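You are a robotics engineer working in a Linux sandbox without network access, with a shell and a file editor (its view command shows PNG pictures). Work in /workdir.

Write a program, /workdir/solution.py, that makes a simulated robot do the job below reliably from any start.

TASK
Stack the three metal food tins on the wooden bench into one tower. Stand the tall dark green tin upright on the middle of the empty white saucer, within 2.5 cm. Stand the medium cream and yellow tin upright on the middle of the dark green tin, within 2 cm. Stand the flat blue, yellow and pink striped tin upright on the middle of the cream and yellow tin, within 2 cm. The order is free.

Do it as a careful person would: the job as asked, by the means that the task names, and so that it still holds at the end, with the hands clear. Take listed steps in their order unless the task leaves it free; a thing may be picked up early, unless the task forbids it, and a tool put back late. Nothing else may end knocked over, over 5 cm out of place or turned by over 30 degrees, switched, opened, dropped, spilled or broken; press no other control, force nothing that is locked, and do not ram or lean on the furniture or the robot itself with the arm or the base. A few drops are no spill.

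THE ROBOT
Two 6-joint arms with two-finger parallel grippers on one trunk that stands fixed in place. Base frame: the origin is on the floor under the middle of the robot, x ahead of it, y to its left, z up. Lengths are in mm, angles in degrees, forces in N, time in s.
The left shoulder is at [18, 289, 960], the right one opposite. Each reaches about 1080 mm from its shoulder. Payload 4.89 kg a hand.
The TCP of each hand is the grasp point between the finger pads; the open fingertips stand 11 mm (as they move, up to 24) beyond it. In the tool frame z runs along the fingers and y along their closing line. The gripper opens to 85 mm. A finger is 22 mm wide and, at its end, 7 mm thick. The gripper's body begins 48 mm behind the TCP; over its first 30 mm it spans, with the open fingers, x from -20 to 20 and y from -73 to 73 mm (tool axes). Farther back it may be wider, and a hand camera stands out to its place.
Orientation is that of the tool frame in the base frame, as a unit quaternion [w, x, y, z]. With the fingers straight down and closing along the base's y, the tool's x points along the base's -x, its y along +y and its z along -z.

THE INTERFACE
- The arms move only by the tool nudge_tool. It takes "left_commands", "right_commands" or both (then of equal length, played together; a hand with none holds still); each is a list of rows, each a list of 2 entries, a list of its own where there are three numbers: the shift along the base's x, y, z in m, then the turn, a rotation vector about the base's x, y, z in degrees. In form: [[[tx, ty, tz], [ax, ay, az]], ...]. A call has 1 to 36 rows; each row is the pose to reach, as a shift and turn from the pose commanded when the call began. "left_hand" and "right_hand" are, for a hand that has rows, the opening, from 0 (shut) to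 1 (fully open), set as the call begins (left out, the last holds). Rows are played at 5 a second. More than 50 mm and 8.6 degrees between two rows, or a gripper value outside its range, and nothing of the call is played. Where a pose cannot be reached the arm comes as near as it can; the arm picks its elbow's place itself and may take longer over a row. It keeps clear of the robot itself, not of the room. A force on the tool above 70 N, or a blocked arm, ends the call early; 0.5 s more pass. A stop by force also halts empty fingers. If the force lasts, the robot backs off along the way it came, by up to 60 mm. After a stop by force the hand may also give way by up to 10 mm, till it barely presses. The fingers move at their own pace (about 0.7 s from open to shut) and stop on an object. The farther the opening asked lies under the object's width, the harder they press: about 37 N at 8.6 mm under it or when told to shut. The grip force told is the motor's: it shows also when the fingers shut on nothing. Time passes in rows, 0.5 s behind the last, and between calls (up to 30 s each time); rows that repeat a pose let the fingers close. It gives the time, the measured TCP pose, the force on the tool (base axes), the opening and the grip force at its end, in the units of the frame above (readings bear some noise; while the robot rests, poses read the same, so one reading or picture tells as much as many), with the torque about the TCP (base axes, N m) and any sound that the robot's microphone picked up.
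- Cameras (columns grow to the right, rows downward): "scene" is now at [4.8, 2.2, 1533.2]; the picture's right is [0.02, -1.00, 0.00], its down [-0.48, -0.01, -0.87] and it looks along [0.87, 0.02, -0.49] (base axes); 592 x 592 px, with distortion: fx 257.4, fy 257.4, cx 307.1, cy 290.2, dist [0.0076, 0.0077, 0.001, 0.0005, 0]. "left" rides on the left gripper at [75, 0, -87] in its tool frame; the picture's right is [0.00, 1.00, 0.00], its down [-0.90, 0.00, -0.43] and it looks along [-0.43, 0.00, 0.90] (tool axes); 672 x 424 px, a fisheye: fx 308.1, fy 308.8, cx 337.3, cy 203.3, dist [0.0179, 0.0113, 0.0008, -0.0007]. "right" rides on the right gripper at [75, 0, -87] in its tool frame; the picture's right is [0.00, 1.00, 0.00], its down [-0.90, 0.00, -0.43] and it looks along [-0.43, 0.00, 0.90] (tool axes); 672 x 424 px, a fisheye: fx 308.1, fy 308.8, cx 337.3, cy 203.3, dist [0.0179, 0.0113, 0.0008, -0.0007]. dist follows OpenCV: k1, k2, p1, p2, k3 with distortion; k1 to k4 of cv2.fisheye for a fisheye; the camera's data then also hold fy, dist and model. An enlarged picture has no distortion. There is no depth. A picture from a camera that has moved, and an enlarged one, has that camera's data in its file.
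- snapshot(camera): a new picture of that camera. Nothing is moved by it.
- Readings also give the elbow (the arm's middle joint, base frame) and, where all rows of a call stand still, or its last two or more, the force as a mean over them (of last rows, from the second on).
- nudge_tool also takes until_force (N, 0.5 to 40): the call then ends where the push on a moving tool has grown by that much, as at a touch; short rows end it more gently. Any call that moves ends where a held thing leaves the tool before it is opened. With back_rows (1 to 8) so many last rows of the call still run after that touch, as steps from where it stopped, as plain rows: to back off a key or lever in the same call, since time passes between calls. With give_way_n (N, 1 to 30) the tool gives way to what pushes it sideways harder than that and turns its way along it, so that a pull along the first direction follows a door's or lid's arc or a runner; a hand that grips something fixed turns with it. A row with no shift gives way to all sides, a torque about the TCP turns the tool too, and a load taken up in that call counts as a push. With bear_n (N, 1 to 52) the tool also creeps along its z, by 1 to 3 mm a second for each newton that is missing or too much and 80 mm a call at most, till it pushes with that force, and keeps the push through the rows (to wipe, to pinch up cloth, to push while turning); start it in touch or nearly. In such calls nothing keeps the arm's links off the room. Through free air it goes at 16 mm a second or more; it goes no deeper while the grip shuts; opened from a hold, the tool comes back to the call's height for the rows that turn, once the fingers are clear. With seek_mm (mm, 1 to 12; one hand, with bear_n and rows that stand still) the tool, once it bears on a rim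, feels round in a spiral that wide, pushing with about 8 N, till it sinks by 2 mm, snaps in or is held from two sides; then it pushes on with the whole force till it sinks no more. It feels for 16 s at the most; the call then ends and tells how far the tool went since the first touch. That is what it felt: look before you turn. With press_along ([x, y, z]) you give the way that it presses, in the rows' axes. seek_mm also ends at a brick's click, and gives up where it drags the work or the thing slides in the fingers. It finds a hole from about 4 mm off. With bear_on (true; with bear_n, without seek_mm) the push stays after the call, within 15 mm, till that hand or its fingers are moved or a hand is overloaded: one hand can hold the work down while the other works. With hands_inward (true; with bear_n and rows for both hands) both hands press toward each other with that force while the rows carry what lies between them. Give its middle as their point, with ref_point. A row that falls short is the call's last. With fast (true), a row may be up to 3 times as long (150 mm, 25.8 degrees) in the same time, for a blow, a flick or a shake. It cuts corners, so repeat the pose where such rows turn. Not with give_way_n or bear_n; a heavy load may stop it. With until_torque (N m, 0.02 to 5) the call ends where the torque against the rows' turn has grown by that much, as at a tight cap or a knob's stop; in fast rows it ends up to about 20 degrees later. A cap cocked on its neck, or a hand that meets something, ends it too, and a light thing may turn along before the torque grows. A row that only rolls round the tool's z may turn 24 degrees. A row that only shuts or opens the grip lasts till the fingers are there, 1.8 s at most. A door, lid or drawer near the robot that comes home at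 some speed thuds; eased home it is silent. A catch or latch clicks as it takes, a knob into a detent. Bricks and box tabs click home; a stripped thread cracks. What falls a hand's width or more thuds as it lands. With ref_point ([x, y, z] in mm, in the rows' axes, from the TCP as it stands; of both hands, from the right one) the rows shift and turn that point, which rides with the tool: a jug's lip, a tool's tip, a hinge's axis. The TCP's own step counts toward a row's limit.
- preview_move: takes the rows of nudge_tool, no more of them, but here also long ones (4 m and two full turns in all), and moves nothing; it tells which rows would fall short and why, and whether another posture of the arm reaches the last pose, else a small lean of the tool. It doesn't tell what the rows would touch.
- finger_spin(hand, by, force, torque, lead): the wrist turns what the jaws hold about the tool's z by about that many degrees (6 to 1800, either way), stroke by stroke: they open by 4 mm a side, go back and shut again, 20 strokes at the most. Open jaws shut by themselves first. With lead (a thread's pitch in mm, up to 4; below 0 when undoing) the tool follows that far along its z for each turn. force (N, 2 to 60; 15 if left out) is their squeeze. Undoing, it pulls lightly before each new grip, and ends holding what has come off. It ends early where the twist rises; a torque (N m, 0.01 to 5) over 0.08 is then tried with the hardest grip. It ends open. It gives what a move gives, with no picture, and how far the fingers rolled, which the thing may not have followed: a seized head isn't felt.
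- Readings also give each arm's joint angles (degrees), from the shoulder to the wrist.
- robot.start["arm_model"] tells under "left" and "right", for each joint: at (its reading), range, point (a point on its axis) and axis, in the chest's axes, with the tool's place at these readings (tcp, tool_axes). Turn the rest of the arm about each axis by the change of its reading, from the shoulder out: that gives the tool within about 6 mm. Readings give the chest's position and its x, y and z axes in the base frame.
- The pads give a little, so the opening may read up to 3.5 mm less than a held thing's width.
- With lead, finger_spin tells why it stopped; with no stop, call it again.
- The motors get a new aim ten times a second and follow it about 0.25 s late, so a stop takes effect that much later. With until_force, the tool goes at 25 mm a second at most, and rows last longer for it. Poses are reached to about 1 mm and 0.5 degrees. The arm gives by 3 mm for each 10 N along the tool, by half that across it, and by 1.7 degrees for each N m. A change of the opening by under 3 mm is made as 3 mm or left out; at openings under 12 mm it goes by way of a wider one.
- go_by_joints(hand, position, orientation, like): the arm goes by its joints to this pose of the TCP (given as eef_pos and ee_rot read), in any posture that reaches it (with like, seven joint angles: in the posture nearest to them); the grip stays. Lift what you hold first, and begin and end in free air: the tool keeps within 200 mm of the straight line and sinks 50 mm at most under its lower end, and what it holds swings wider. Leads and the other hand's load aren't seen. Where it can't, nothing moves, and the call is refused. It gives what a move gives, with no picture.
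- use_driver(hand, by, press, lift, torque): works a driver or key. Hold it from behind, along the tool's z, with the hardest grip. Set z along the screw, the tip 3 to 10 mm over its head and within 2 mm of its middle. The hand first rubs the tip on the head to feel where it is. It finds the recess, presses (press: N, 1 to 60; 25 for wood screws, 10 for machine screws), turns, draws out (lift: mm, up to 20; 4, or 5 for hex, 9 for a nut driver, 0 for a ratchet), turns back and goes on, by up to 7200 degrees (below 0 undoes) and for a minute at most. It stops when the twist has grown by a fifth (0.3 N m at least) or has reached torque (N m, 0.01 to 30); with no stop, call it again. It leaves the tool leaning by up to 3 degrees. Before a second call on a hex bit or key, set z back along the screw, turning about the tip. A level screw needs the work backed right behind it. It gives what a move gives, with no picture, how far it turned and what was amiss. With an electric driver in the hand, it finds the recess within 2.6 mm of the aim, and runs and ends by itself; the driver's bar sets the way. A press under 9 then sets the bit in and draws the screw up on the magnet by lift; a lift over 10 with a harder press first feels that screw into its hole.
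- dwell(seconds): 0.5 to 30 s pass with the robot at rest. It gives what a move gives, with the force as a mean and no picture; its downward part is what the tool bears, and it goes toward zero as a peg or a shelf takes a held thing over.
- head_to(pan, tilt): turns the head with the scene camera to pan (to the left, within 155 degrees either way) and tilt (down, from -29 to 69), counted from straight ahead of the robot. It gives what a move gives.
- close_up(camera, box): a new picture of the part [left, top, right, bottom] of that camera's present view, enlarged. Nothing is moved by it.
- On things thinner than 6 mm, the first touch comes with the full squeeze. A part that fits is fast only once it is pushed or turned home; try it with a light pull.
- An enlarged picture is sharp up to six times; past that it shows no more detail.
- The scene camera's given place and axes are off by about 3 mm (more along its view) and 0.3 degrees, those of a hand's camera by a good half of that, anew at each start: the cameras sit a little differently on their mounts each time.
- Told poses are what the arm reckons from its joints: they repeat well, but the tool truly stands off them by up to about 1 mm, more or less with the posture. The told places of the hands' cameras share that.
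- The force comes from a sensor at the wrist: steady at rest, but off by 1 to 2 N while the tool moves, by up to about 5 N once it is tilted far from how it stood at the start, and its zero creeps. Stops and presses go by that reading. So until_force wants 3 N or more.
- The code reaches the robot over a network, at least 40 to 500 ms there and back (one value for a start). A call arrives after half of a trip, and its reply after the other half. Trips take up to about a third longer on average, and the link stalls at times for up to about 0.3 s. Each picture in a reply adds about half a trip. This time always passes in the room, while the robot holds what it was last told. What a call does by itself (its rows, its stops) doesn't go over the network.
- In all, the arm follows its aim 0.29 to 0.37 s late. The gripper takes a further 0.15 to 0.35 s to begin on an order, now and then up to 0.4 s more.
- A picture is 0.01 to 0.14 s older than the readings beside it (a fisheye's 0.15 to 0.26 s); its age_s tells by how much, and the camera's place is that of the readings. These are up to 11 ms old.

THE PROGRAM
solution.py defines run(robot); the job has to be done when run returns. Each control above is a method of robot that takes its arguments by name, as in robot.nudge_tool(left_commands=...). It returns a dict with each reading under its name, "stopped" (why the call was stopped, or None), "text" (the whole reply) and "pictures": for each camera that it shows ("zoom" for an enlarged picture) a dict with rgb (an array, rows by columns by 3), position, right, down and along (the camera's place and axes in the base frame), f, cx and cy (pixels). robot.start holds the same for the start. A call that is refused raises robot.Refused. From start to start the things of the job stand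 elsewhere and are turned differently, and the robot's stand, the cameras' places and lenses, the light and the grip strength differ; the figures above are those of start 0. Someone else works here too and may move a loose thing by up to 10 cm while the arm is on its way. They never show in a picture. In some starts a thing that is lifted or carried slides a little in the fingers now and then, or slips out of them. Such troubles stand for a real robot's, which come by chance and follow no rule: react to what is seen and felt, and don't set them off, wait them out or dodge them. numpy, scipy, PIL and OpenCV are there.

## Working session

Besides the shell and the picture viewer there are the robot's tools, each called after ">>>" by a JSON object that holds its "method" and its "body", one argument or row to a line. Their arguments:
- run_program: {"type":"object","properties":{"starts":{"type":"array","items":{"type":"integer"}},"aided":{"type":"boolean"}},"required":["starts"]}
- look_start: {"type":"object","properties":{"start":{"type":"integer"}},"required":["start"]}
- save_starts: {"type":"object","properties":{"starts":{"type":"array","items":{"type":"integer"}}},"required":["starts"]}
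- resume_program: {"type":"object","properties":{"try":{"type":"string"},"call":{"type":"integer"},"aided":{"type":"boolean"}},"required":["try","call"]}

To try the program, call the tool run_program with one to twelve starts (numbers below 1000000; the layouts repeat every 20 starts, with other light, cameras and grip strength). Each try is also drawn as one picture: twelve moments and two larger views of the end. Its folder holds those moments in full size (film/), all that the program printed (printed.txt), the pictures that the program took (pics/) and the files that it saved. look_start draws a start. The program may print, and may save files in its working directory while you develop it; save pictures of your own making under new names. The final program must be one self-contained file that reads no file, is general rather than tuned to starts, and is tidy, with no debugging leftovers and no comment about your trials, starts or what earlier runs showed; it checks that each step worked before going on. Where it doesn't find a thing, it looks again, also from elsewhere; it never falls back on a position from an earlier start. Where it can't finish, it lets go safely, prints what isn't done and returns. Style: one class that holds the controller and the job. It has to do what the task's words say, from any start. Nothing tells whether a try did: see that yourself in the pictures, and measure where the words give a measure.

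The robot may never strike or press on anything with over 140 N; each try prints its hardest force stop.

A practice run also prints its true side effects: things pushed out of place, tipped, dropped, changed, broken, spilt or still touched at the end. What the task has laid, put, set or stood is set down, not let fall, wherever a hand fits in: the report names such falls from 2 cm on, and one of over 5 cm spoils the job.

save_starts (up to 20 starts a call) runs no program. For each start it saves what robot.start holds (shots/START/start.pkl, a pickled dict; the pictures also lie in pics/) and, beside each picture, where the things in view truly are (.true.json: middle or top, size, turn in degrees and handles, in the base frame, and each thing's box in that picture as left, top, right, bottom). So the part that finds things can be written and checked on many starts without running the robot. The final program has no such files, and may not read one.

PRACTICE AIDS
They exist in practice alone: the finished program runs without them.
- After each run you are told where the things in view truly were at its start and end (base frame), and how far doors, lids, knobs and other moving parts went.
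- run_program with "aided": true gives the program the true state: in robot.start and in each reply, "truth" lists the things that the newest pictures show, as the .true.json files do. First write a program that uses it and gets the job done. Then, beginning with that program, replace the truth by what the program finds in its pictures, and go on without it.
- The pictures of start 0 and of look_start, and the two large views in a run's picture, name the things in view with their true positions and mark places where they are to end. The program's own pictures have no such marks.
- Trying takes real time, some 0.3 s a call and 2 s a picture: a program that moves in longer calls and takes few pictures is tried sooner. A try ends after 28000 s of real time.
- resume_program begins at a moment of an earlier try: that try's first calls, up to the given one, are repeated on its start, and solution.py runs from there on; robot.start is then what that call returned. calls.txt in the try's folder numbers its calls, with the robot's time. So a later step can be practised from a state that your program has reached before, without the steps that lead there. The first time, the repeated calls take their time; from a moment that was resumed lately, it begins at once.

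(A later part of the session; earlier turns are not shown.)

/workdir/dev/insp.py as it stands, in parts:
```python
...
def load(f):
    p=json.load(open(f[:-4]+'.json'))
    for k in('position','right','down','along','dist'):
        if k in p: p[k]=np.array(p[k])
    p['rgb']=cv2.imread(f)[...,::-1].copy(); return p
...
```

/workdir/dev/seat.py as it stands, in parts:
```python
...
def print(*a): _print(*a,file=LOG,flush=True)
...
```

>>> {"method": "run_program", "body": {
  "starts": [181,182,183,184,185,186,187,188,198,213,235,256],
  "aided": false
}}

```text
start 181: the program ran to its end; ended at 140 s after 71 calls; force stops 0; side effects: none; picture: runs/018_start181/film.png
truly, at the start (base frame, mm): tin of red peppers middle [620.0, -249.0, 920.0], turned 83.0 degrees; saucer middle [630.0, 20.0, 888.0], turned 180.0 degrees; tin of sweetcorn middle [626.0, -148.0, 910.0], turned -157.0 degrees; tin of tuna middle [667.0, 370.0, 898.0], turned -108.0 degrees; lid of the almonds jar middle [760.0, 100.0, 994.0], turned -90.0 degrees; jar of almonds middle [760.0, 100.0, 939.0], turned -90.0 degrees; dry crust middle [731.0, -210.0, 898.0], turned -180.0 degrees; almond dish middle [760.0, 240.0, 903.0], turned 180.0 degrees; bottle of cultured milk cap middle [770.0, 470.0, 1073.0], turned -90.0 degrees; dry crust middle [770.0, -234.0, 897.0], turned -179.0 degrees; crust dish middle [760.0, -210.0, 889.0], turned 180.0 degrees; bunch of grapes middle [750.0, -413.0, 907.0], turned 180.0 degrees; dry crust middle [776.0, -184.0, 898.0], turned -180.0 degrees; grape dish middle [750.0, -450.0, 891.0], turned 180.0 degrees; bottle of cultured milk middle [770.0, 470.0, 979.0], turned -90.0 degrees; crumb dish middle [760.0, -60.0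, 903.0], turned 180.0 degrees
truly, at the end (base frame, mm): tin of red peppers middle [629.0, 21.0, 925.0], turned 81.0 degrees; saucer middle [629.0, 21.0, 888.0], turned 179.0 degrees; tin of sweetcorn middle [631.0, 20.0, 995.0], turned -153.0 degrees; tin of tuna middle [632.0, 21.0, 1043.0], turned -105.0 degrees; bottle of cultured milk cap middle [770.0, 470.0, 1073.0], turned -90.0 degrees
truly, parts that move: bread grater crank turns from 0 (shut) to 360 (open) degrees: 0 at the start, 0 to 0 on the way, 0 at the end; almond mill crank turns from 0 (shut) to 360 (open) degrees: 0 at the start, 0 to 0 on the way, 0 at the end; yoghurt maker start button slides from 0 (shut) to 3 (open) mm: -0 at the start, -0 to -0 on the way, -0 at the end
The green tin stands on the saucer, 3 mm off centre.
The cream tin stands on the green tin, 1 mm off centre.
The striped tin stands on the cream tin, 4 mm off centre.

start 182: the program ran to its end; ended at 159 s after 86 calls; force stops 0; side effects: none; picture: runs/018_start182/film.png
truly, at the start (base frame, mm): tin of red peppers middle [623.0, -297.0, 920.0], turned -158.0 degrees; saucer middle [634.0, -27.0, 888.0], turned 90.0 degrees; tin of sweetcorn middle [613.0, -153.0, 910.0], turned 47.0 degrees; tin of tuna middle [609.0, 249.0, 898.0], turned 3.0 degrees; lid of the almonds jar middle [800.0, 65.0, 994.0], turned -90.0 degrees; jar of almonds middle [800.0, 65.0, 939.0], turned -90.0 degrees; dry crust middle [771.0, -245.0, 898.0], turned -180.0 degrees; bunch of grapes middle [790.0, -447.0, 907.0], turned 180.0 degrees; dry crust middle [810.0, -268.0, 897.0], turned -179.0 degrees; grape dish middle [790.0, -485.0, 891.0], turned 180.0 degrees; bunch of grapes middle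 [790.0, -522.0, 907.0], turned 180.0 degrees; almond dish middle [800.0, 205.0, 903.0], turned -180.0 degrees; crust dish middle [800.0, -245.0, 889.0], turned 180.0 degrees; crumb dish middle [800.0, -95.0, 903.0], turned -180.0 degrees; dry crust middle [816.0, -219.0, 898.0], turned -180.0 degrees
truly, at the end (base frame, mm): tin of red peppers middle [634.0, -28.0, 925.0], turned -153.0 degrees; saucer middle [634.0, -28.0, 888.0], turned 88.0 degrees; tin of sweetcorn middle [634.0, -28.0, 995.0], turned 92.0 degrees; tin of tuna middle [634.0, -26.0, 1043.0], turned 9.0 degrees; bottle of cultured milk cap middle [770.0, 470.0, 1073.0], turned -90.0 degrees
truly, parts that move: bread grater crank turns from 0 (shut) to 360 (open) degrees: 0 at the start, 0 to 0 on the way, 0 at the end; almond mill crank turns from 0 (shut) to 360 (open) degrees: 0 at the start, 0 to 0 on the way, 0 at the end; yoghurt maker start button slides from 0 (shut) to 3 (open) mm: -0 at the start, -0 to -0 on the way, -0 at the end
Trying again: the green tin slipped out of the fingers.
The green tin stands on the saucer, 2 mm off centre.
The cream tin stands on the green tin, 1 mm off centre.
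The striped tin stands on the cream tin, 4 mm off centre.

start 183: the program ran to its end; ended at 179 s after 80 calls; force stops 0; side effects: none; picture: runs/018_start183/film.png
truly, at the start (base frame, mm): tin of red peppers middle [632.0, -261.0, 920.0], turned -48.0 degrees; saucer middle [670.0, 160.0, 888.0], turned -180.0 degrees; tin of sweetcorn middle [654.0, 41.0, 910.0], turned 52.0 degrees; tin of tuna middle [631.0, 377.0, 898.0], turned -92.0 degrees; dry crust middle [771.0, -70.0, 898.0], turned -180.0 degrees; bunch of grapes middle [790.0, -272.0, 907.0], turned 180.0 degrees; lid of the almonds jar middle [800.0, 240.0, 994.0], turned -90.0 degrees; dry crust middle [810.0, -93.0, 897.0], turned -179.0 degrees; grape dish middle [790.0, -310.0, 891.0], turned 180.0 degrees; crust dish middle [800.0, -70.0, 889.0], turned 180.0 degrees; bunch of grapes middle [790.0, -347.0, 907.0], turned 180.0 degrees; dry crust middle [816.0, -44.0, 898.0], turned -180.0 degrees; bottle of cultured milk cap middle [770.0, 520.0, 1073.0], turned -90.0 degrees; jar of almonds middle [800.0, 240.0, 939.0], turned -90.0 degrees; small glass middle [760.0, -480.0, 925.0], turned -180.0 degrees; crumb dish middle [800.0, 80.0, 903.0], turned -180.0 degrees
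truly, at the end (base frame, mm): tin of red peppers middle [671.0, 160.0, 925.0], turned -20.0 degrees; saucer middle [671.0, 160.0, 888.0], turned -175.0 degrees; tin of sweetcorn middle [671.0, 156.0, 995.0], turned 8.0 degrees; tin of tuna middle [672.0, 152.0, 1043.0], turned -92.0 degrees; bottle of cultured milk cap middle [770.0, 520.0, 1073.0], turned -90.0 degrees
truly, parts that move: bread grater crank turns from 0 (shut) to 360 (open) degrees: 0 at the start, 0 to 0 on the way, 0 at the end; grape press ram slides from 0 (shut) to 62 (open) mm: -0 at the start, -0 to -0 on the way, -0 at the end; almond mill crank turns from 0 (shut) to 360 (open) degrees: 0 at the start, 0 to 0 on the way, 0 at the end; yoghurt maker start button slides from 0 (shut) to 3 (open) mm: -0 at the start, -0 to -0 on the way, -0 at the end
Trying again: the green tin is no longer where it was.
The green tin stands on the saucer, 4 mm off centre.
The cream tin stands on the green tin, 4 mm off centre.
The striped tin stands on the cream tin, 4 mm off centre.

start 184: the program ran to its end; ended at 191 s after 97 calls; force stops 0; side effects: none; picture: runs/018_start184/film.png
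truly, at the start (base frame, mm): tin of red peppers middle [670.0, -346.0, 920.0], turned -61.0 degrees; saucer middle [665.0, 36.0, 888.0], turned 26.0 degrees; tin of sweetcorn middle [621.0, -103.0, 910.0], turned -175.0 degrees; tin of tuna middle [656.0, 183.0, 898.0], turned -131.0 degrees; lid of the almonds jar middle [834.0, 100.0, 994.0], turned -90.0 degrees; jar of almonds middle [834.0, 100.0, 939.0], turned -90.0 degrees; dry crust middle [805.0, -210.0, 898.0], turned -180.0 degrees
truly, at the end (base frame, mm): tin of red peppers middle [666.0, 37.0, 925.0], turned -63.0 degrees; saucer middle [666.0, 37.0, 888.0], turned 18.0 degrees; tin of sweetcorn middle [666.0, 35.0, 995.0], turned -174.0 degrees; tin of tuna middle [666.0, 39.0, 1043.0], turned -135.0 degrees; bottle of cultured milk cap middle [770.0, 470.0, 1073.0], turned -90.0 degrees
truly, parts that move: bread grater crank turns from 0 (shut) to 360 (open) degrees: 0 at the start, 0 to 0 on the way, 0 at the end; grape press ram slides from 0 (shut) to 62 (open) mm: -0 at the start, -0 to -0 on the way, -0 at the end; almond mill crank turns from 0 (shut) to 360 (open) degrees: 0 at the start, 0 to 0 on the way, 0 at the end; yoghurt maker start button slides from 0 (shut) to 3 (open) mm: -0 at the start, -0 to -0 on the way, -0 at the end
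Trying again: the green tin is no longer where it was.
Trying again: the striped tin slipped out of the fingers.
The green tin stands on the saucer, 3 mm off centre.
The cream tin stands on the green tin, 2 mm off centre.
The striped tin stands on the cream tin, 4 mm off centre.

start 185: the program ran to its end; ended at 179 s after 80 calls; force stops 0; side effects: none; picture: runs/018_start185/film.png
truly, at the start (base frame, mm): tin of red peppers middle [660.0, -136.0, 920.0], turned 180.0 degrees; saucer middle [670.0, 184.0, 888.0], turned -180.0 degrees; tin of sweetcorn middle [614.0, -18.0, 910.0], turned -68.0 degrees; tin of tuna middle [618.0, 568.0, 898.0], turned 0.0 degrees; lid of the almonds jar middle [800.0, 264.0, 994.0], turned -90.0 degrees; bottle of cultured milk cap middle [770.0, 520.0, 1073.0], turned -90.0 degrees; jar of almonds middle [800.0, 264.0, 939.0], turned -90.0 degrees; dry crust middle [771.0, -46.0, 898.0], turned -180.0 degrees
truly, at the end (base frame, mm): tin of red peppers middle [669.0, 183.0, 925.0], turned -149.0 degrees; saucer middle [669.0, 183.0, 888.0], turned -177.0 degrees; tin of sweetcorn middle [669.0, 181.0, 995.0], turned -67.0 degrees; tin of tuna middle [668.0, 181.0, 1043.0], turned -15.0 degrees; bottle of cultured milk cap middle [770.0, 520.0, 1073.0], turned -90.0 degrees
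truly, parts that move: almond mill crank turns from 0 (shut) to 360 (open) degrees: 0 at the start, 0 to 0 on the way, 0 at the end; grape press ram slides from 0 (shut) to 62 (open) mm: -0 at the start, -0 to -0 on the way, -0 at the end; bread grater crank turns from 0 (shut) to 360 (open) degrees: 0 at the start, 0 to 0 on the way, 0 at the end; yoghurt maker start button slides from 0 (shut) to 3 (open) mm: -0 at the start, -0 to -0 on the way, -0 at the end
Trying again: the green tin is no longer where it was.
The green tin stands on the saucer, 4 mm off centre.
The cream tin stands on the green tin, 2 mm off centre.
The striped tin stands on the cream tin, 3 mm off centre.

start 186: the program ran to its end; ended at 150 s after 71 calls; force stops 0; side effects: none; picture: runs/018_start186/film.png
truly, at the start (base frame, mm): tin of red peppers middle [632.0, -263.0, 920.0], turned 76.0 degrees; saucer middle [641.0, 55.0, 888.0], turned 64.0 degrees; tin of sweetcorn middle [616.0, -122.0, 910.0], turned -177.0 degrees; tin of tuna middle [637.0, 255.0, 898.0], turned -30.0 degrees; lid of the almonds jar middle [800.0, 119.0, 994.0], turned -90.0 degrees; jar of almonds middle [800.0, 119.0, 939.0], turned -90.0 degrees; dry crust middle [771.0, -191.0, 898.0], turned -180.0 degrees; almond dish middle [800.0, 259.0, 903.0], turned 180.0 degrees; dry crust middle [810.0, -215.0, 897.0], turned -179.0 degrees; crust dish middle [800.0, -191.0, 889.0], turned 180.0 degrees; dry crust middle [816.0, -165.0, 898.0], turned -180.0 degrees; bunch of grapes middle [790.0, -394.0, 907.0], turned 180.0 degrees; crumb dish middle [800.0, -41.0, 903.0], turned 180.0 degrees; grape dish middle [790.0, -431.0, 891.0], turned 180.0 degrees; bottle of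 cultured milk cap middle [770.0, 520.0, 1073.0], turned -90.0 degrees; bunch of grapes middle [790.0, -469.0, 907.0], turned 180.0 degrees
truly, at the end (base frame, mm): tin of red peppers middle [642.0, 54.0, 925.0], turned 76.0 degrees; saucer middle [642.0, 54.0, 888.0], turned 65.0 degrees; tin of sweetcorn middle [642.0, 51.0, 995.0], turned -177.0 degrees; tin of tuna middle [643.0, 49.0, 1043.0], turned -30.0 degrees; bottle of cultured milk cap middle [770.0, 520.0, 1073.0], turned -90.0 degrees
truly, parts that move: bread grater crank turns from 0 (shut) to 360 (open) degrees: 0 at the start, 0 to 0 on the way, 0 at the end; almond mill crank turns from 0 (shut) to 360 (open) degrees: 0 at the start, 0 to 0 on the way, 0 at the end; yoghurt maker start button slides from 0 (shut) to 3 (open) mm: -0 at the start, -0 to -0 on the way, -0 at the end
The green tin stands on the saucer, 4 mm off centre.
The cream tin stands on the green tin, 4 mm off centre.
The striped tin stands on the cream tin, 3 mm off centre.

start 187: the program ran to its end; ended at 126 s after 71 calls; force stops 0; side effects: none; picture: runs/018_start187/film.png
truly, at the start (base frame, mm): tin of red peppers middle [646.0, -258.0, 920.0], turned -85.0 degrees; saucer middle [666.0, 124.0, 888.0], turned 94.0 degrees; tin of sweetcorn middle [634.0, -7.0, 910.0], turned -132.0 degrees; tin of tuna middle [623.0, 316.0, 898.0], turned 90.0 degrees; lid of the almonds jar middle [800.0, 266.0, 994.0], turned -90.0 degrees; jar of almonds middle [800.0, 266.0, 939.0], turned -90.0 degrees; bottle of cultured milk cap middle [770.0, 570.0, 1073.0], turned -90.0 degrees; almond dish middle [800.0, 406.0, 903.0], turned 180.0 degrees; crumb dish middle [800.0, 106.0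, 903.0], turned 180.0 degrees; bottle of cultured milk middle [770.0, 570.0, 979.0], turned -90.0 degrees; bunch of grapes middle [790.0, -247.0, 907.0], turned 180.0 degrees; bunch of grapes middle [790.0, -322.0, 907.0], turned 180.0 degrees; dry crust middle [771.0, -44.0, 898.0], turned -180.0 degrees; dry crust middle [816.0, -18.0, 898.0], turned -180.0 degrees; grape dish middle [790.0, -284.0, 891.0], turned 180.0 degrees; small glass middle [760.0, -454.0, 925.0], turned 180.0 degrees
truly, at the end (base frame, mm): tin of red peppers middle [667.0, 123.0, 925.0], turned -83.0 degrees; saucer middle [667.0, 123.0, 888.0], turned 86.0 degrees; tin of sweetcorn middle [665.0, 125.0, 995.0], turned -147.0 degrees; tin of tuna middle [664.0, 127.0, 1043.0], turned 89.0 degrees; bottle of cultured milk cap middle [770.0, 570.0, 1073.0], turned -90.0 degrees
truly, parts that move: bread grater crank turns from 0 (shut) to 360 (open) degrees: 0 at the start, 0 to 0 on the way, 0 at the end; grape press ram slides from 0 (shut) to 62 (open) mm: -0 at the start, -0 to -0 on the way, -0 at the end; almond mill crank turns from 0 (shut) to 360 (open) degrees: 0 at the start, 0 to 0 on the way, 0 at the end; yoghurt maker start button slides from 0 (shut) to 3 (open) mm: -0 at the start, -0 to -0 on the way, -0 at the end
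The green tin stands on the saucer, 4 mm off centre.
The cream tin stands on the green tin, 4 mm off centre.
The striped tin stands on the cream tin, 1 mm off centre.

start 188: the program ran to its end; ended at 160 s after 80 calls; force stops 0; side effects: none; picture: runs/018_start188/film.png
truly, at the start (base frame, mm): tin of red peppers middle [643.0, -273.0, 920.0], turned 115.0 degrees; saucer middle [670.0, -37.0, 888.0], turned 180.0 degrees; tin of sweetcorn middle [649.0, -158.0, 910.0], turned 124.0 degrees; tin of tuna middle [641.0, 137.0, 898.0], turned -34.0 degrees; bunch of grapes middle [790.0, -470.0, 907.0], turned 180.0 degrees; bunch of grapes middle [790.0, -545.0, 907.0], turned 180.0 degrees; grape dish middle [790.0, -507.0, 891.0], turned 180.0 degrees; dry crust middle [771.0, -267.0, 898.0], turned -180.0 degrees; dry crust middle [810.0, -291.0, 897.0], turned -179.0 degrees; small glass middle [760.0, -677.0, 925.0], turned 180.0 degrees; crust dish middle [800.0, -267.0, 889.0], turned 180.0 degrees; dry crust middle [816.0, -241.0, 898.0], turned -180.0 degrees; clay wine jug middle [709.0, -770.0, 940.0], turned 180.0 degrees; grape press ram middle [1020.0, -500.0, 1133.0], slid to -0.0 (shut 0.0, open 62.0); lid of the almonds jar middle [800.0, 43.0, 994.0], turned -90.0 degrees; jar of almonds middle [800.0, 43.0, 939.0], turned -90.0 degrees
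truly, at the end (base frame, mm): tin of red peppers middle [669.0, -37.0, 925.0], turned 115.0 degrees; saucer middle [669.0, -38.0, 888.0], turned 176.0 degrees; tin of sweetcorn middle [669.0, -39.0, 995.0], turned 170.0 degrees; tin of tuna middle [669.0, -39.0, 1043.0], turned -33.0 degrees; bottle of cultured milk cap middle [770.0, 470.0, 1073.0], turned -90.0 degrees
truly, parts that move: grape press ram slides from 0 (shut) to 62 (open) mm: -0 at the start, -0 to -0 on the way, -0 at the end; bread grater crank turns from 0 (shut) to 360 (open) degrees: 0 at the start, 0 to 0 on the way, 0 at the end; almond mill crank turns from 0 (shut) to 360 (open) degrees: 0 at the start, 0 to 0 on the way, 0 at the end
Trying again: the green tin is no longer where it was.
The green tin stands on the saucer, 5 mm off centre.
The cream tin stands on the green tin, 2 mm off centre.
The striped tin stands on the cream tin, 1 mm off centre.

start 198: the program ran to its end; ended at 133 s after 72 calls; force stops 0; side effects: none; picture: runs/018_start198/film.png
truly, at the start (base frame, mm): tin of red peppers middle [632.0, -274.0, 920.0], turned -161.0 degrees; saucer middle [666.0, 151.0, 888.0], turned -16.0 degrees; tin of sweetcorn middle [628.0, -54.0, 910.0], turned 34.0 degrees; tin of tuna middle [620.0, 290.0, 898.0], turned -19.0 degrees; lid of the almonds jar middle [800.0, 247.0, 994.0], turned -90.0 degrees; jar of almonds middle [800.0, 247.0, 939.0], turned -90.0 degrees; crumb dish middle [800.0, 87.0, 903.0], turned 180.0 degrees; dry crust middle [771.0, -63.0, 898.0], turned -180.0 degrees; almond dish middle [800.0, 387.0, 903.0], turned 180.0 degrees; bunch of grapes middle [790.0, -266.0, 907.0], turned 180.0 degrees; dry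 crust middle [816.0, -37.0, 898.0], turned -180.0 degrees; bunch of grapes middle [790.0, -341.0, 907.0], turned 180.0 degrees; grape dish middle [790.0, -303.0, 891.0], turned 180.0 degrees
truly, at the end (base frame, mm): tin of red peppers middle [664.0, 148.0, 925.0], turned -160.0 degrees; saucer middle [664.0, 148.0, 888.0], turned -6.0 degrees; tin of sweetcorn middle [665.0, 147.0, 995.0], turned 34.0 degrees; tin of tuna middle [665.0, 148.0, 1043.0], turned -19.0 degrees; bottle of cultured milk cap middle [770.0, 570.0, 1073.0], turned -90.0 degrees
truly, parts that move: grape press ram slides from 0 (shut) to 62 (open) mm: -0 at the start, -0 to -0 on the way, -0 at the end; bread grater crank turns from 0 (shut) to 360 (open) degrees: 0 at the start, 0 to 0 on the way, 0 at the end; almond mill crank turns from 0 (shut) to 360 (open) degrees: 0 at the start, 0 to 0 on the way, 0 at the end; yoghurt maker start button slides from 0 (shut) to 3 (open) mm: -0 at the start, -0 to -0 on the way, -0 at the end
The green tin stands on the saucer, 4 mm off centre.
The cream tin stands on the green tin, 2 mm off centre.
The striped tin stands on the cream tin, 2 mm off centre.

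start 213: the program ran to its end; ended at 133 s after 73 calls; force stops 0; side effects: none; picture: runs/018_start213/film.png
truly, at the start (base frame, mm): tin of red peppers middle [682.0, -518.0, 920.0], turned 106.0 degrees; saucer middle [685.0, -1.0, 888.0], turned -11.0 degrees; tin of sweetcorn middle [719.0, -297.0, 910.0], turned -104.0 degrees; tin of tuna middle [747.0, 129.0, 898.0], turned -96.0 degrees; bunch of grapes middle [840.0, -405.0, 907.0], turned 180.0 degrees; bunch of grapes middle [840.0, -480.0, 907.0], turned 180.0 degrees; small glass middle [810.0, -613.0, 925.0], turned -180.0 degrees; grape dish middle [840.0, -443.0, 891.0], turned 180.0 degrees; clay wine jug middle [759.0, -720.0, 940.0], turned -180.0 degrees
truly, at the end (base frame, mm): tin of red peppers middle [685.0, 0.0, 925.0], turned 120.0 degrees; saucer middle [685.0, 0.0, 888.0], turned -18.0 degrees; tin of sweetcorn middle [685.0, -1.0, 995.0], turned -104.0 degrees; tin of tuna middle [686.0, 0.0, 1043.0], turned -96.0 degrees
truly, parts that move: grape press ram slides from 0 (shut) to 62 (open) mm: -0 at the start, -0 to -0 on the way, -0 at the end; wine cask tap turns from 0 (shut) to 90 (open) degrees: 0 at the start, 0 to 0 on the way, 0 at the end; bread grater crank turns from 0 (shut) to 360 (open) degrees: 0 at the start, 0 to 0 on the way, 0 at the end; almond mill crank turns from 0 (shut) to 360 (open) degrees: 0 at the start, 0 to 0 on the way, 0 at the end
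The green tin stands on the saucer, 4 mm off centre.
The cream tin stands on the green tin, 4 mm off centre.
The striped tin stands on the cream tin, 2 mm off centre.

start 235: the program ran to its end; ended at 129 s after 71 calls; force stops 0; side effects: none; picture: runs/018_start235/film.png
truly, at the start (base frame, mm): tin of red peppers middle [617.0, -353.0, 920.0], turned 162.0 degrees; saucer middle [670.0, 76.0, 888.0], turned -9.0 degrees; tin of sweetcorn middle [652.0, -58.0, 910.0], turned -3.0 degrees; tin of tuna middle [669.0, 242.0, 898.0], turned -121.0 degrees; bunch of grapes middle [790.0, -317.0, 907.0], turned 180.0 degrees; bunch of grapes middle [790.0, -392.0, 907.0], turned 180.0 degrees; grape dish middle [790.0, -354.0, 891.0], turned 180.0 degrees; small glass middle [760.0, -524.0, 925.0], turned 180.0 degrees; dry crust middle [771.0, -114.0, 898.0], turned -180.0 degrees; lid of the almonds jar middle [800.0, 196.0, 994.0], turned -90.0 degrees; dry crust middle [810.0, -138.0, 897.0], turned -179.0 degrees; crust dish middle [800.0, -114.0, 889.0], turned 180.0 degrees
truly, at the end (base frame, mm): tin of red peppers middle [670.0, 77.0, 925.0], turned 162.0 degrees; saucer middle [670.0, 77.0, 888.0], turned -10.0 degrees; tin of sweetcorn middle [668.0, 77.0, 995.0], turned -3.0 degrees; tin of tuna middle [669.0, 80.0, 1043.0], turned -120.0 degrees; bottle of cultured milk cap middle [770.0, 520.0, 1073.0], turned -90.0 degrees
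truly, parts that move: grape press ram slides from 0 (shut) to 62 (open) mm: -0 at the start, -0 to -0 on the way, -0 at the end; bread grater crank turns from 0 (shut) to 360 (open) degrees: 0 at the start, 0 to 0 on the way, 0 at the end; yoghurt maker start button slides from 0 (shut) to 3 (open) mm: -0 at the start, -0 to -0 on the way, -0 at the end
The green tin stands on the saucer, 4 mm off centre.
The cream tin stands on the green tin, 2 mm off centre.
The striped tin stands on the cream tin, 4 mm off centre.

start 256: the program ran to its end; ended at 169 s after 87 calls; force stops 1, the hardest at 70 N; side effects: none; picture: runs/018_start256/film.png
truly, at the start (base frame, mm): tin of red peppers middle [614.0, -250.0, 920.0], turned 180.0 degrees; saucer middle [624.0, 59.0, 888.0], turned -87.0 degrees; tin of sweetcorn middle [623.0, -111.0, 910.0], turned -64.0 degrees; tin of tuna middle [621.0, 342.0, 898.0], turned 33.0 degrees; lid of the almonds jar middle [754.0, 150.0, 994.0], turned -90.0 degrees; jar of almonds middle [754.0, 150.0, 939.0], turned -90.0 degrees; almond dish middle [754.0, 290.0, 903.0], turned 180.0 degrees; crumb dish middle [754.0, -10.0, 903.0], turned 180.0 degrees; bottle of cultured milk cap middle [770.0, 520.0, 1073.0], turned -90.0 degrees; dry crust middle [725.0, -160.0, 898.0], turned -180.0 degrees; dry crust middle [770.0, -134.0, 898.0], turned -180.0 degrees
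truly, at the end (base frame, mm): tin of red peppers middle [626.0, 57.0, 925.0], turned 174.0 degrees; saucer middle [626.0, 57.0, 888.0], turned -88.0 degrees; tin of sweetcorn middle [627.0, 54.0, 995.0], turned -64.0 degrees; tin of tuna middle [626.0, 53.0, 1043.0], turned 31.0 degrees; bottle of cultured milk cap middle [770.0, 520.0, 1073.0], turned -90.0 degrees; small glass middle [714.0, -570.0, 925.0], turned 180.0 degrees
truly, parts that move: bread grater crank turns from 0 (shut) to 360 (open) degrees: 0 at the start, 0 to 0 on the way, 0 at the end; almond mill crank turns from 0 (shut) to 360 (open) degrees: 0 at the start, 0 to 0 on the way, 0 at the end; yoghurt maker start button slides from 0 (shut) to 3 (open) mm: -0 at the start, -0 to -0 on the way, -0 at the end
Trying again: the right hand did not get to its place (stopped in row 4 (right hand): the force on the tool passed its limit at 70 N (the readings are from after the stop); the commanded pose is now the measured one).
Putting back: the green tin slipped out of the fingers.
The green tin stands on the saucer, 3 mm off centre.
The cream tin stands on the green tin, 4 mm off centre.
The striped tin stands on the cream tin, 1 mm off centre.
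```

```bash
cd /workdir && cmp solution.py dev/main.py; ls runs/018_start256 runs/018_start256/pics runs/018_start256/film; cat runs/018_start256/printed.txt; head -c 9000 runs/018_start256/calls.txt
```

```text
runs/018_start256:
calls.txt
film
film.png
pics
printed.txt
solution.py

runs/018_start256/film:
00_0s.png
01_8s.png
02_27s.png
03_44s.png
04_56s.png
05_71s.png
06_94s.png
07_106s.png
08_119s.png
09_132s.png
10_156s.png
11_169s.png

runs/018_start256/pics:
000_left.json
000_left.png
000_right.json
000_right.png
000_scene.json
000_scene.png
002_scene.json
002_scene.png
006_zoom.json
006_zoom.png
007_zoom.json
007_zoom.png
008_zoom.json
008_zoom.png
011_right.json
011_right.png
013_right.json
013_right.png
016_right.json
016_right.png
020_right.json
020_right.png
026_zoom.json
026_zoom.png
027_zoom.json
027_zoom.png
028_zoom.json
028_zoom.png
031_right.json
031_right.png
033_right.json
033_right.png
036_right.json
036_right.png
040_right.json
040_right.png
044_right.json
044_right.png
046_zoom.json
046_zoom.png
055_zoom.json
055_zoom.png
056_zoom.json
056_zoom.png
057_zoom.json
057_zoom.png
060_right.json
060_right.png
062_right.json
062_right.png
065_right.json
065_right.png
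069_right.json
069_right.png
072_right.json
072_right.png
075_zoom.json
075_zoom.png
081_zoom.json
081_zoom.png
083_zoom.json
083_zoom.png
084_zoom.json
084_zoom.png
086_left.json
086_left.png
090_left.json
090_left.png
092_left.json
092_left.png
096_left.json
096_left.png
099_left.json
099_left.png
102_zoom.json
102_zoom.png
108_zoom.json
108_zoom.png
109_zoom.json
109_zoom.png
110_zoom.json
110_zoom.png
Trying again: the right hand did not get to its place (stopped in row 4 (right hand): the force on the tool passed its limit at 70 N (the readings are from after the stop); the commanded pose is now the measured one).
Putting back: the green tin slipped out of the fingers.
The green tin stands on the saucer, 3 mm off centre.
The cream tin stands on the green tin, 4 mm off centre.
The striped tin stands on the cream tin, 1 mm off centre.
1 1.3 s head_to
2 1.5 s snapshot
3 4.7 s nudge_tool
4 7.5 s nudge_tool
5 7.8 s close_up
6 8.2 s close_up
7 8.6 s close_up
8 14.4 s nudge_tool
9 14.6 s snapshot
10 18.8 s nudge_tool
11 19.1 s snapshot
12 20.5 s nudge_tool
13 20.7 s snapshot
14 24.5 s nudge_tool
15 26.7 s nudge_tool
16 27.0 s snapshot
17 28.6 s nudge_tool
18 30.6 s nudge_tool
19 33.3 s nudge_tool
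20 36.4 s nudge_tool
21 36.6 s close_up
22 37.0 s close_up
23 37.4 s close_up
24 43.5 s nudge_tool
25 43.8 s snapshot
26 48.2 s nudge_tool
27 48.5 s snapshot
28 50.0 s nudge_tool
29 50.2 s snapshot
30 54.0 s nudge_tool
31 56.1 s nudge_tool
32 56.3 s snapshot
33 58.8 s nudge_tool
34 61.6 s nudge_tool
35 61.9 s snapshot
36 64.0 s nudge_tool
37 64.3 s close_up
38 71.3 s nudge_tool
39 77.0 s nudge_tool
40 79.8 s nudge_tool
41 81.7 s nudge_tool
42 86.2 s nudge_tool
43 86.5 s close_up
44 86.9 s close_up
45 87.3 s close_up
46 93.8 s nudge_tool
47 94.1 s snapshot
48 98.4 s nudge_tool
49 98.7 s snapshot
50 100.0 s nudge_tool
51 100.3 s snapshot
52 104.1 s nudge_tool
53 106.4 s nudge_tool
54 106.7 s snapshot
55 109.2 s nudge_tool
56 110.9 s nudge_tool
57 111.1 s snapshot
58 113.3 s nudge_tool
59 113.7 s close_up
60 117.1 s nudge_tool
61 119.4 s nudge_tool
62 121.2 s nudge_tool
63 125.4 s nudge_tool
64 125.7 s close_up
65 126.1 s close_up
66 126.4 s close_up
67 132.1 s nudge_tool
68 132.4 s snapshot
69 140.0 s nudge_tool
70 140.2 s snapshot
71 141.6 s nudge_tool
72 141.9 s snapshot
73 145.3 s nudge_tool
74 147.6 s nudge_tool
75 147.8 s snapshot
76 150.8 s nudge_tool
77 153.7 s nudge_tool
78 153.9 s snapshot
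79 156.3 s nudge_tool
80 156.6 s close_up
81 160.0 s nudge_tool
82 162.3 s nudge_tool
83 164.2 s nudge_tool
84 168.1 s nudge_tool
85 168.3 s close_up
86 168.7 s close_up
87 169.1 s close_up
```

View /workdir/runs/018_start256/film.png

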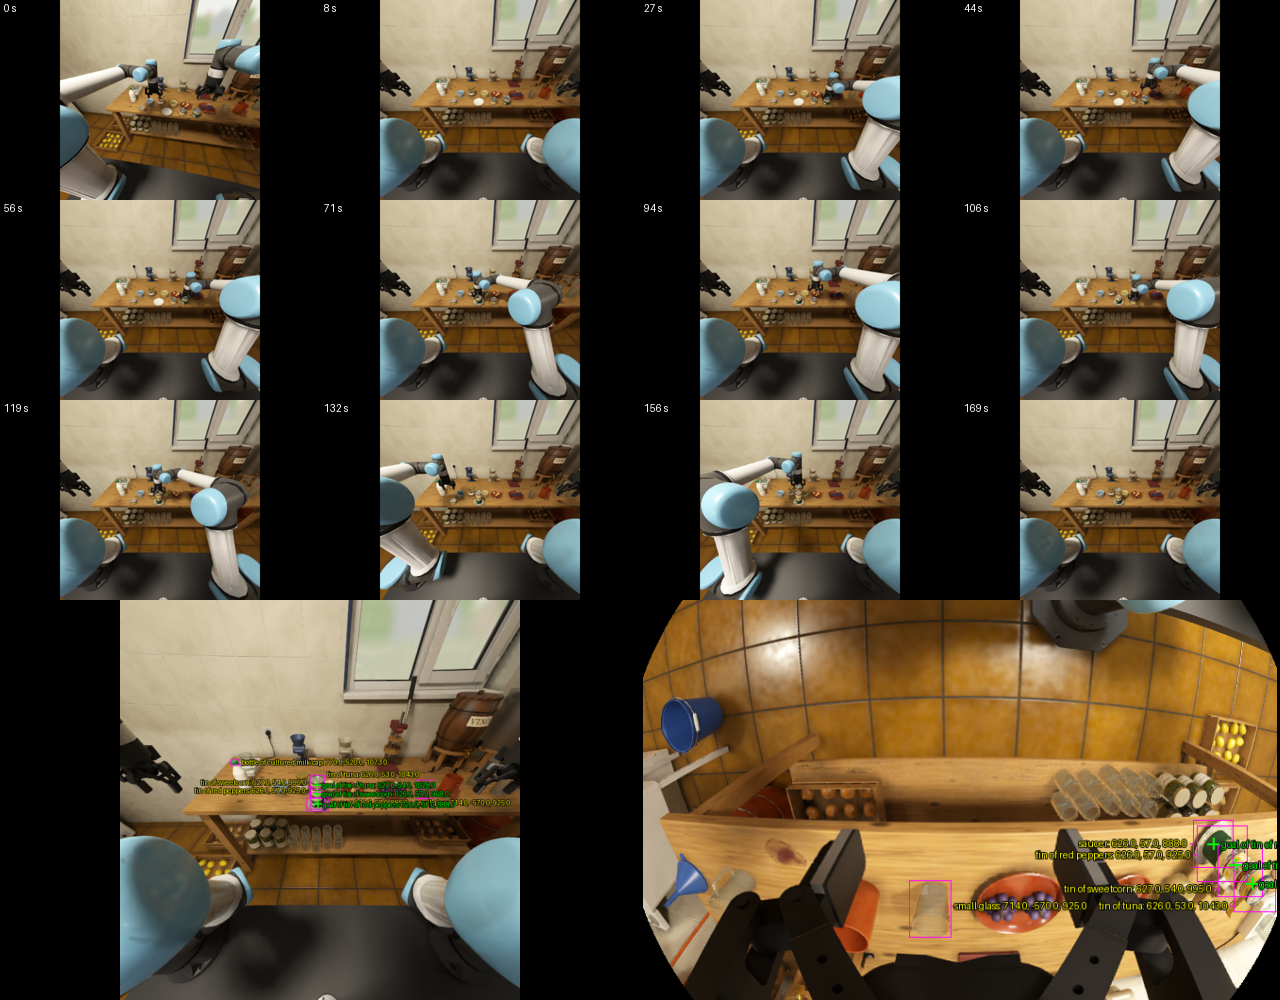

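```bash
cd /workdir && cat dev/logsuffix.py; python3 - <<'E'
from PIL import Image
import json
d='runs/018_start256/pics/'
names=['007_zoom','008_zoom','016_right','020_right','027_zoom','028_zoom','036_right','040_right']
ims=[Image.open(d+n+'.png').convert('RGB') for n in names]
print([i.size for i in ims])
W=672
out=Image.new('RGB',(2*W,4*430))
for k,i in enumerate(ims):
    i=i.copy(); i.thumbnail((W,430)); out.paste(i,((k%2)*W,(k//2)*430))
out.save('dev/m256.png')
for n in ['011_right','013_right','016_right','020_right','036_right','040_right']:
    j=json.load(open(d+n+'.json')); print(n,j.get('position'),j.get('along'))
E
```

```text
_LOG = open('log.txt', 'w')
def _log(*a): print(*a, file=_LOG, flush=True)
_fits = []
_best_fit = best_fit
def best_fit(view, name, centre, span, covered=False):
    r = _best_fit(view, name, centre, span, covered); _fits.append((name, covered, r[0], r[1])); return r
class Logged(TinStacker):
    def play(self, hand, rows, **o):
        held = self.held; p0 = self.pose(hand)[0]
        try: return super().play(hand, rows, **o)
        finally:
            s = self.state; p = self.pose(hand)[0]
            _log(f"{s['t']:6.1f} play {hand} n={len(rows)} {p.round(1).tolist()} err {norm(p0+np.array(rows[-1][0])*1000-p):.1f} w {s[hand+'_width']} f {s[hand+'_force']} {list(o)} {held[1] if held else ''} {(s['stopped'] or '')[:75]} {s.get('heard') or ''}")
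            if held and not self.held: _log('SLIP', held[1], (p - held[2] - GRIP_HEIGHT[held[1]] * UP).round().tolist())
    def survey(self):
        _fits.clear(); super().survey(); out = []
        for k in RADIUS:
            F = [f for f in _fits if f[0] == k]; t = self.things.get(k)
            good = [f for f in F if t is not None and norm(f[3] - t) < 1e-6]; bad = [f[2] for f in F if t is None or norm(f[3] - t) > 30]
            _log('SURVEY', k, 'covered' if good and good[0][1] else 'open', f"{max([g[2] for g in good], default=0):.2f} {max(bad, default=0):.2f}", None if t is None else t.tolist())
    def look(self, hand, name, expected, tol):
        r = super().look(hand, name, expected, tol); f = _fits[-1]
        _log('LOOK', name, 'beside' if self.held else 'grip' if self.state[hand+'_width'] < 80 else 'tol%d' % tol, f"{f[2]:.2f} {apart(f[3], expected):.1f}", r is not None); return r
    def glance(self, name):
        r = super().glance(name); f = _fits[-1]
        _log('GLANCE', name, 'x', f"{f[2]:.2f} {apart(f[3], self.things[name]):.1f}", r is not None); return r
    def take(self, hand, tin, yaw, lean):
        _log('TAKE', hand, tin, yaw, lean, round(float(self.crowding(tin, orientation(yaw, lean))), 1)); super().take(hand, tin, yaw, lean)
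    def set_down(self, hand, tin, foot):
        _log('SET', tin, foot.tolist()); super().set_down(hand, tin, foot)
def run(robot):
    Logged(robot).run()
[(592, 592), (592, 592), (672, 424), (672, 424), (592, 592), (592, 592), (672, 424), (672, 424)]
011_right [537.9, -248.0, 1136.8] [0.4301, -0.0018, -0.9028]
013_right [538.1, -250.9, 1077.4] [0.4304, -0.0017, -0.9027]
016_right [538.0, -249.6, 1076.4] [0.4303, -0.0016, -0.9027]
020_right [537.0, -249.5, 1025.6] [0.4305, -0.0003, -0.9026]
036_right [546.3, -232.1, 1076.4] [0.4294, 0.0021, -0.9031]
040_right [546.4, -231.1, 1025.3] [0.4292, 0.0011, -0.9032]
```

View /workdir/dev/m256.png

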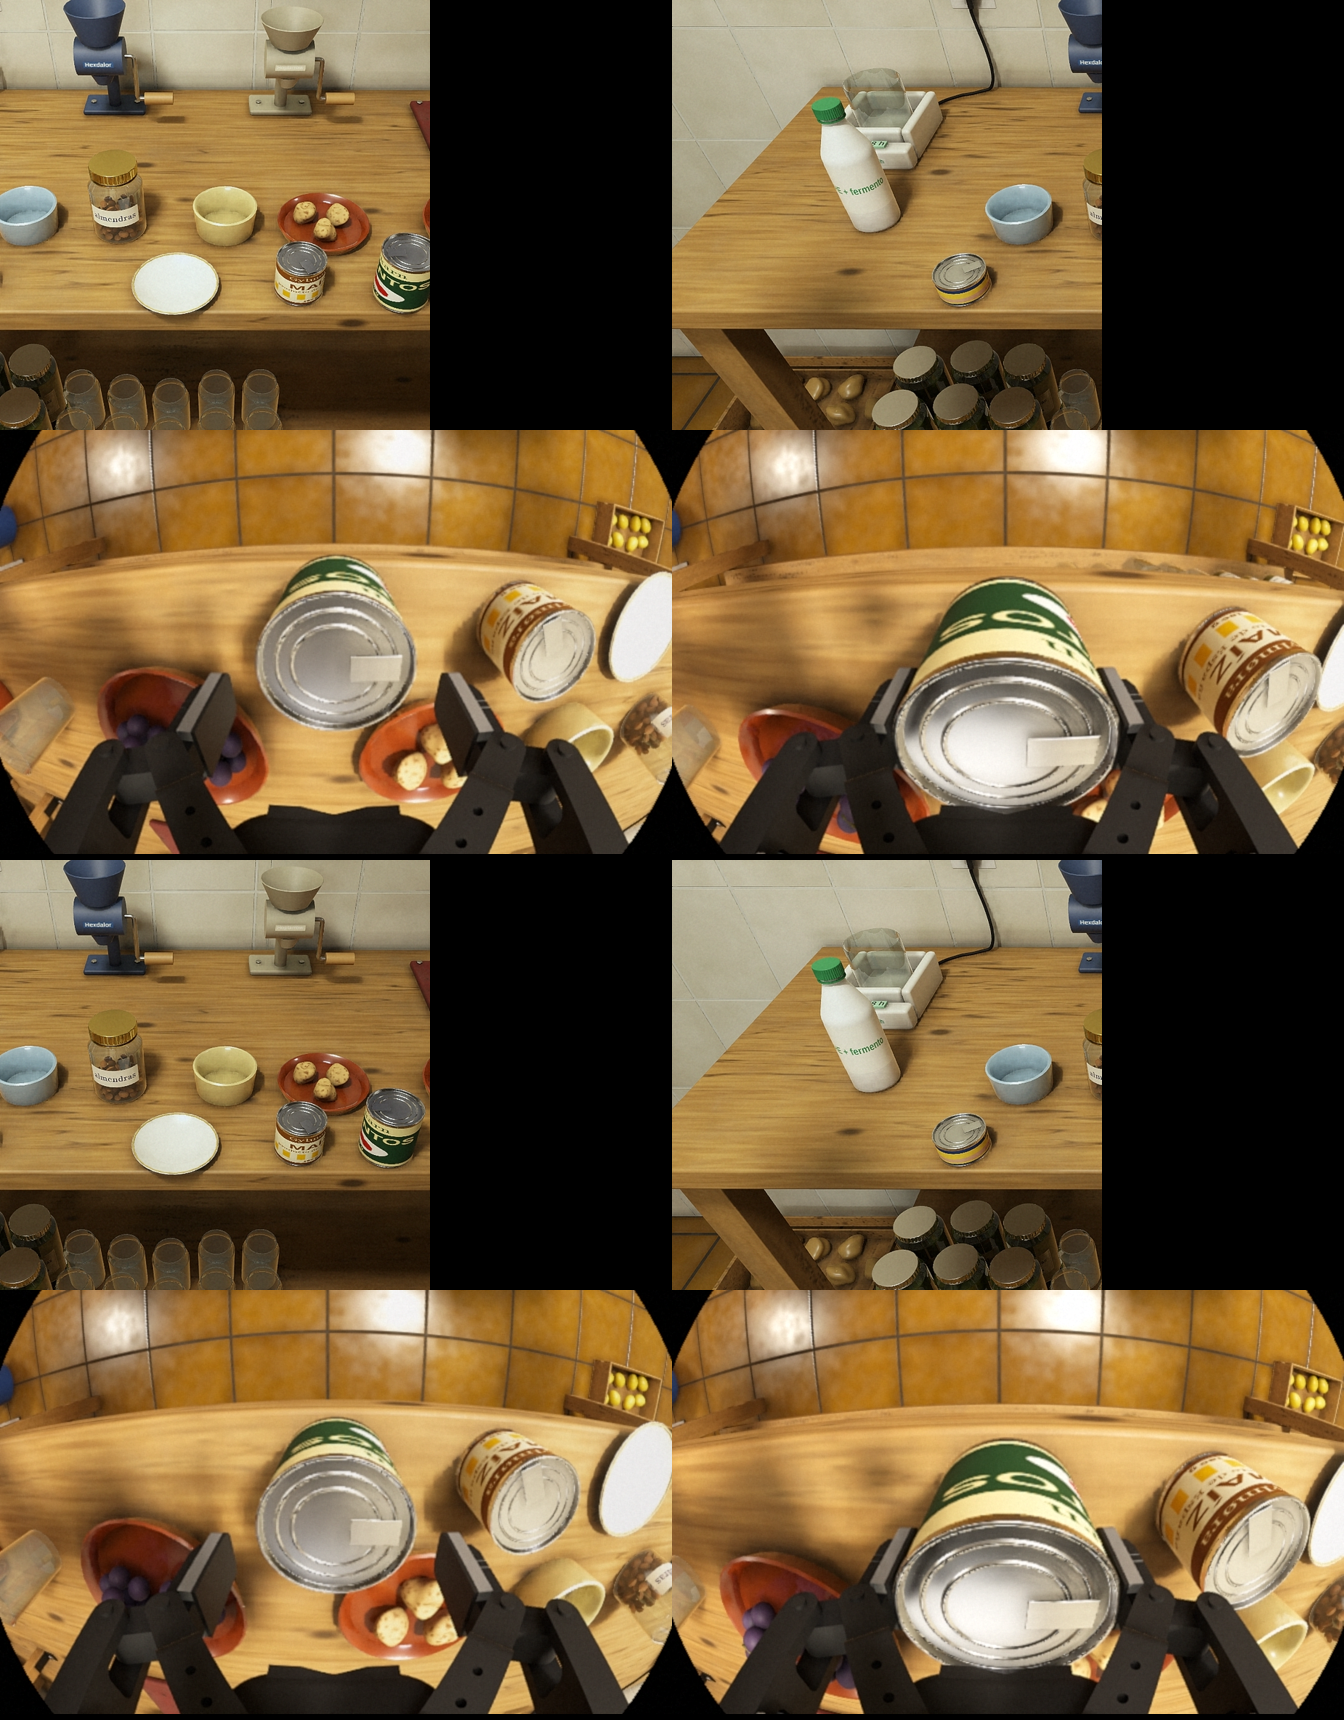

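```bash
cd /workdir && cat > solution.py <<'E'
def run(robot):
    s = robot.start
    print(s["text"][:1500])
    print({k: s[k] for k in s if k.startswith("right_")})
    r = robot.snapshot(camera="right")
    r = robot.close_up(camera="scene", box=[300, 200, 420, 320])
    r = robot.dwell(seconds=0.5)
    print({k: r[k] for k in r if k.startswith("right_")})
E
```

```text
(no output)
```

>>> {"method": "resume_program", "body": {
  "try": "018_start256",
  "call": 17
}}

```text
start 256: the program ran to its end; ended at 31 s after 3 calls; force stops 1, the hardest at 70 N; side effects: piquillo is still touched; picture: runs/019_start256/film.png
truly, at the start (base frame, mm): tin of red peppers middle [614.0, -250.0, 920.0], turned 180.0 degrees; saucer middle [624.0, 59.0, 888.0], turned -87.0 degrees; tin of sweetcorn middle [623.0, -111.0, 910.0], turned -64.0 degrees; tin of tuna middle [621.0, 342.0, 898.0], turned 33.0 degrees; lid of the almonds jar middle [754.0, 150.0, 994.0], turned -90.0 degrees; jar of almonds middle [754.0, 150.0, 939.0], turned -90.0 degrees; almond dish middle [754.0, 290.0, 903.0], turned 180.0 degrees; crumb dish middle [754.0, -10.0, 903.0], turned 180.0 degrees; bottle of cultured milk cap middle [770.0, 520.0, 1073.0], turned -90.0 degrees; dry crust middle [725.0, -160.0, 898.0], turned -180.0 degrees; dry crust middle [770.0, -134.0, 898.0], turned -180.0 degrees
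truly, at the end (base frame, mm): tin of red peppers middle [625.0, -240.0, 920.0], turned 177.0 degrees; saucer middle [624.0, 59.0, 888.0], turned -87.0 degrees; tin of sweetcorn middle [623.0, -111.0, 910.0], turned -64.0 degrees; tin of tuna middle [621.0, 342.0, 898.0], turned 33.0 degrees; dry crust middle [725.0, -160.0, 898.0], turned -180.0 degrees; dry crust middle [764.0, -184.0, 897.0], turned -179.0 degrees; bunch of grapes middle [744.0, -363.0, 907.0], turned 180.0 degrees; crust dish middle [754.0, -160.0, 889.0], turned 180.0 degrees; dry crust middle [770.0, -134.0, 898.0], turned -180.0 degrees; grape dish middle [744.0, -400.0, 891.0], turned 180.0 degrees; bunch of grapes middle [744.0, -438.0, 907.0], turned 180.0 degrees; crumb dish middle [754.0, -10.0, 903.0], turned 180.0 degrees; small glass middle [714.0, -570.0, 925.0], turned 180.0 degrees; bottle of cultured milk cap middle [770.0, 520.0, 1073.0], turned -90.0 degrees; bread grater crank middle [1030.0, -209.0, 958.0], turned to 0.0 degrees (shut 0.0, open 360.0); lid of the almonds jar middle [754.0, 150.0, 994.0], turned -90.0 degrees
truly, parts that move: bread grater crank turns from 0 (shut) to 360 (open) degrees: 0 at the start, 0 to 0 on the way, 0 at the end
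t: 28.6
left_eef_pos: [379.7, 519.2, 1199.9]
left_ee_rot: [0.0, 0.001, 1.0, 0.0]
left_force: [-0.5, -0.8, -0.7]
left_torque: [0.08, -0.04, 0.01]
left_width: 85.2
left_gripper_force: 0.1
left_joint angles: [-40.8, -24.1, 0.0, 100.3, 76.2, 90.0, -40.9]
left_elbow: [-67.0, 301.0, 1347.9]
right_eef_pos: [611.3, -250.2, 974.6]
right_ee_rot: [0.003, -0.002, 1.0, 0.004]
right_force: [-1.8, -0.6, 2.6]
right_torque: [0.13, 0.04, 0.09]
right_width: 75.1
right_gripper_force: 0.5
right_joint angles: [3.6, 13.7, 0.0, 99.9, 113.9, 89.7, 3.4]
right_elbow: [160.1, -406.9, 1373.0]
right joints allow a turn about the tool's z of: [170.0, -170.0]
chest position: [-0.1, -0.3, 960.0]
chest axes: [[1.0, 0.0, 0.0001], [0.0, 1.0, 0.0003], [-0.0001, -0.0003, 1.0]]
head pan, tilt: [-0.1, 42.0]
stops so far: 1, the hardest at 70 N
stopped in row 4 (right hand): the force on the tool passed its limit at 70 N (the readings are from after the stop); the commanded pose is now the measured one
{'right_eef_pos': [611.3, -250.2, 974.6], 'right_ee_rot': [0.003, -0.002, 1.0, 0.004], 'right_force': [-1.8, -0.6, 2.6], 'right_torque': [0.13, 0.04, 0.09], 'right_width': 75.1, 'right_gripper_force': 0.5, 'right_joint angles': [3.6, 13.7, 0.0, 99.9, 113.9, 89.7, 3.4], 'right_elbow': [160.1, -406.9, 1373.0]}
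{'right_eef_pos': [612.9, -249.4, 984.2], 'right_ee_rot': [0.004, 0.0, 1.0, 0.001], 'right_force': [0.6, 2.4, 20.2], 'right_mean force': [-0.82, 1.79, 23.09], 'right_torque': [0.16, 0.12, -0.05], 'right_width': 0.0, 'right_gripper_force': 28.5, 'right_joint angles': [3.7, 13.4, 0.0, 98.9, 112.8, 89.9, 3.7], 'right_elbow': [156.8, -406.9, 1373.9]}
```

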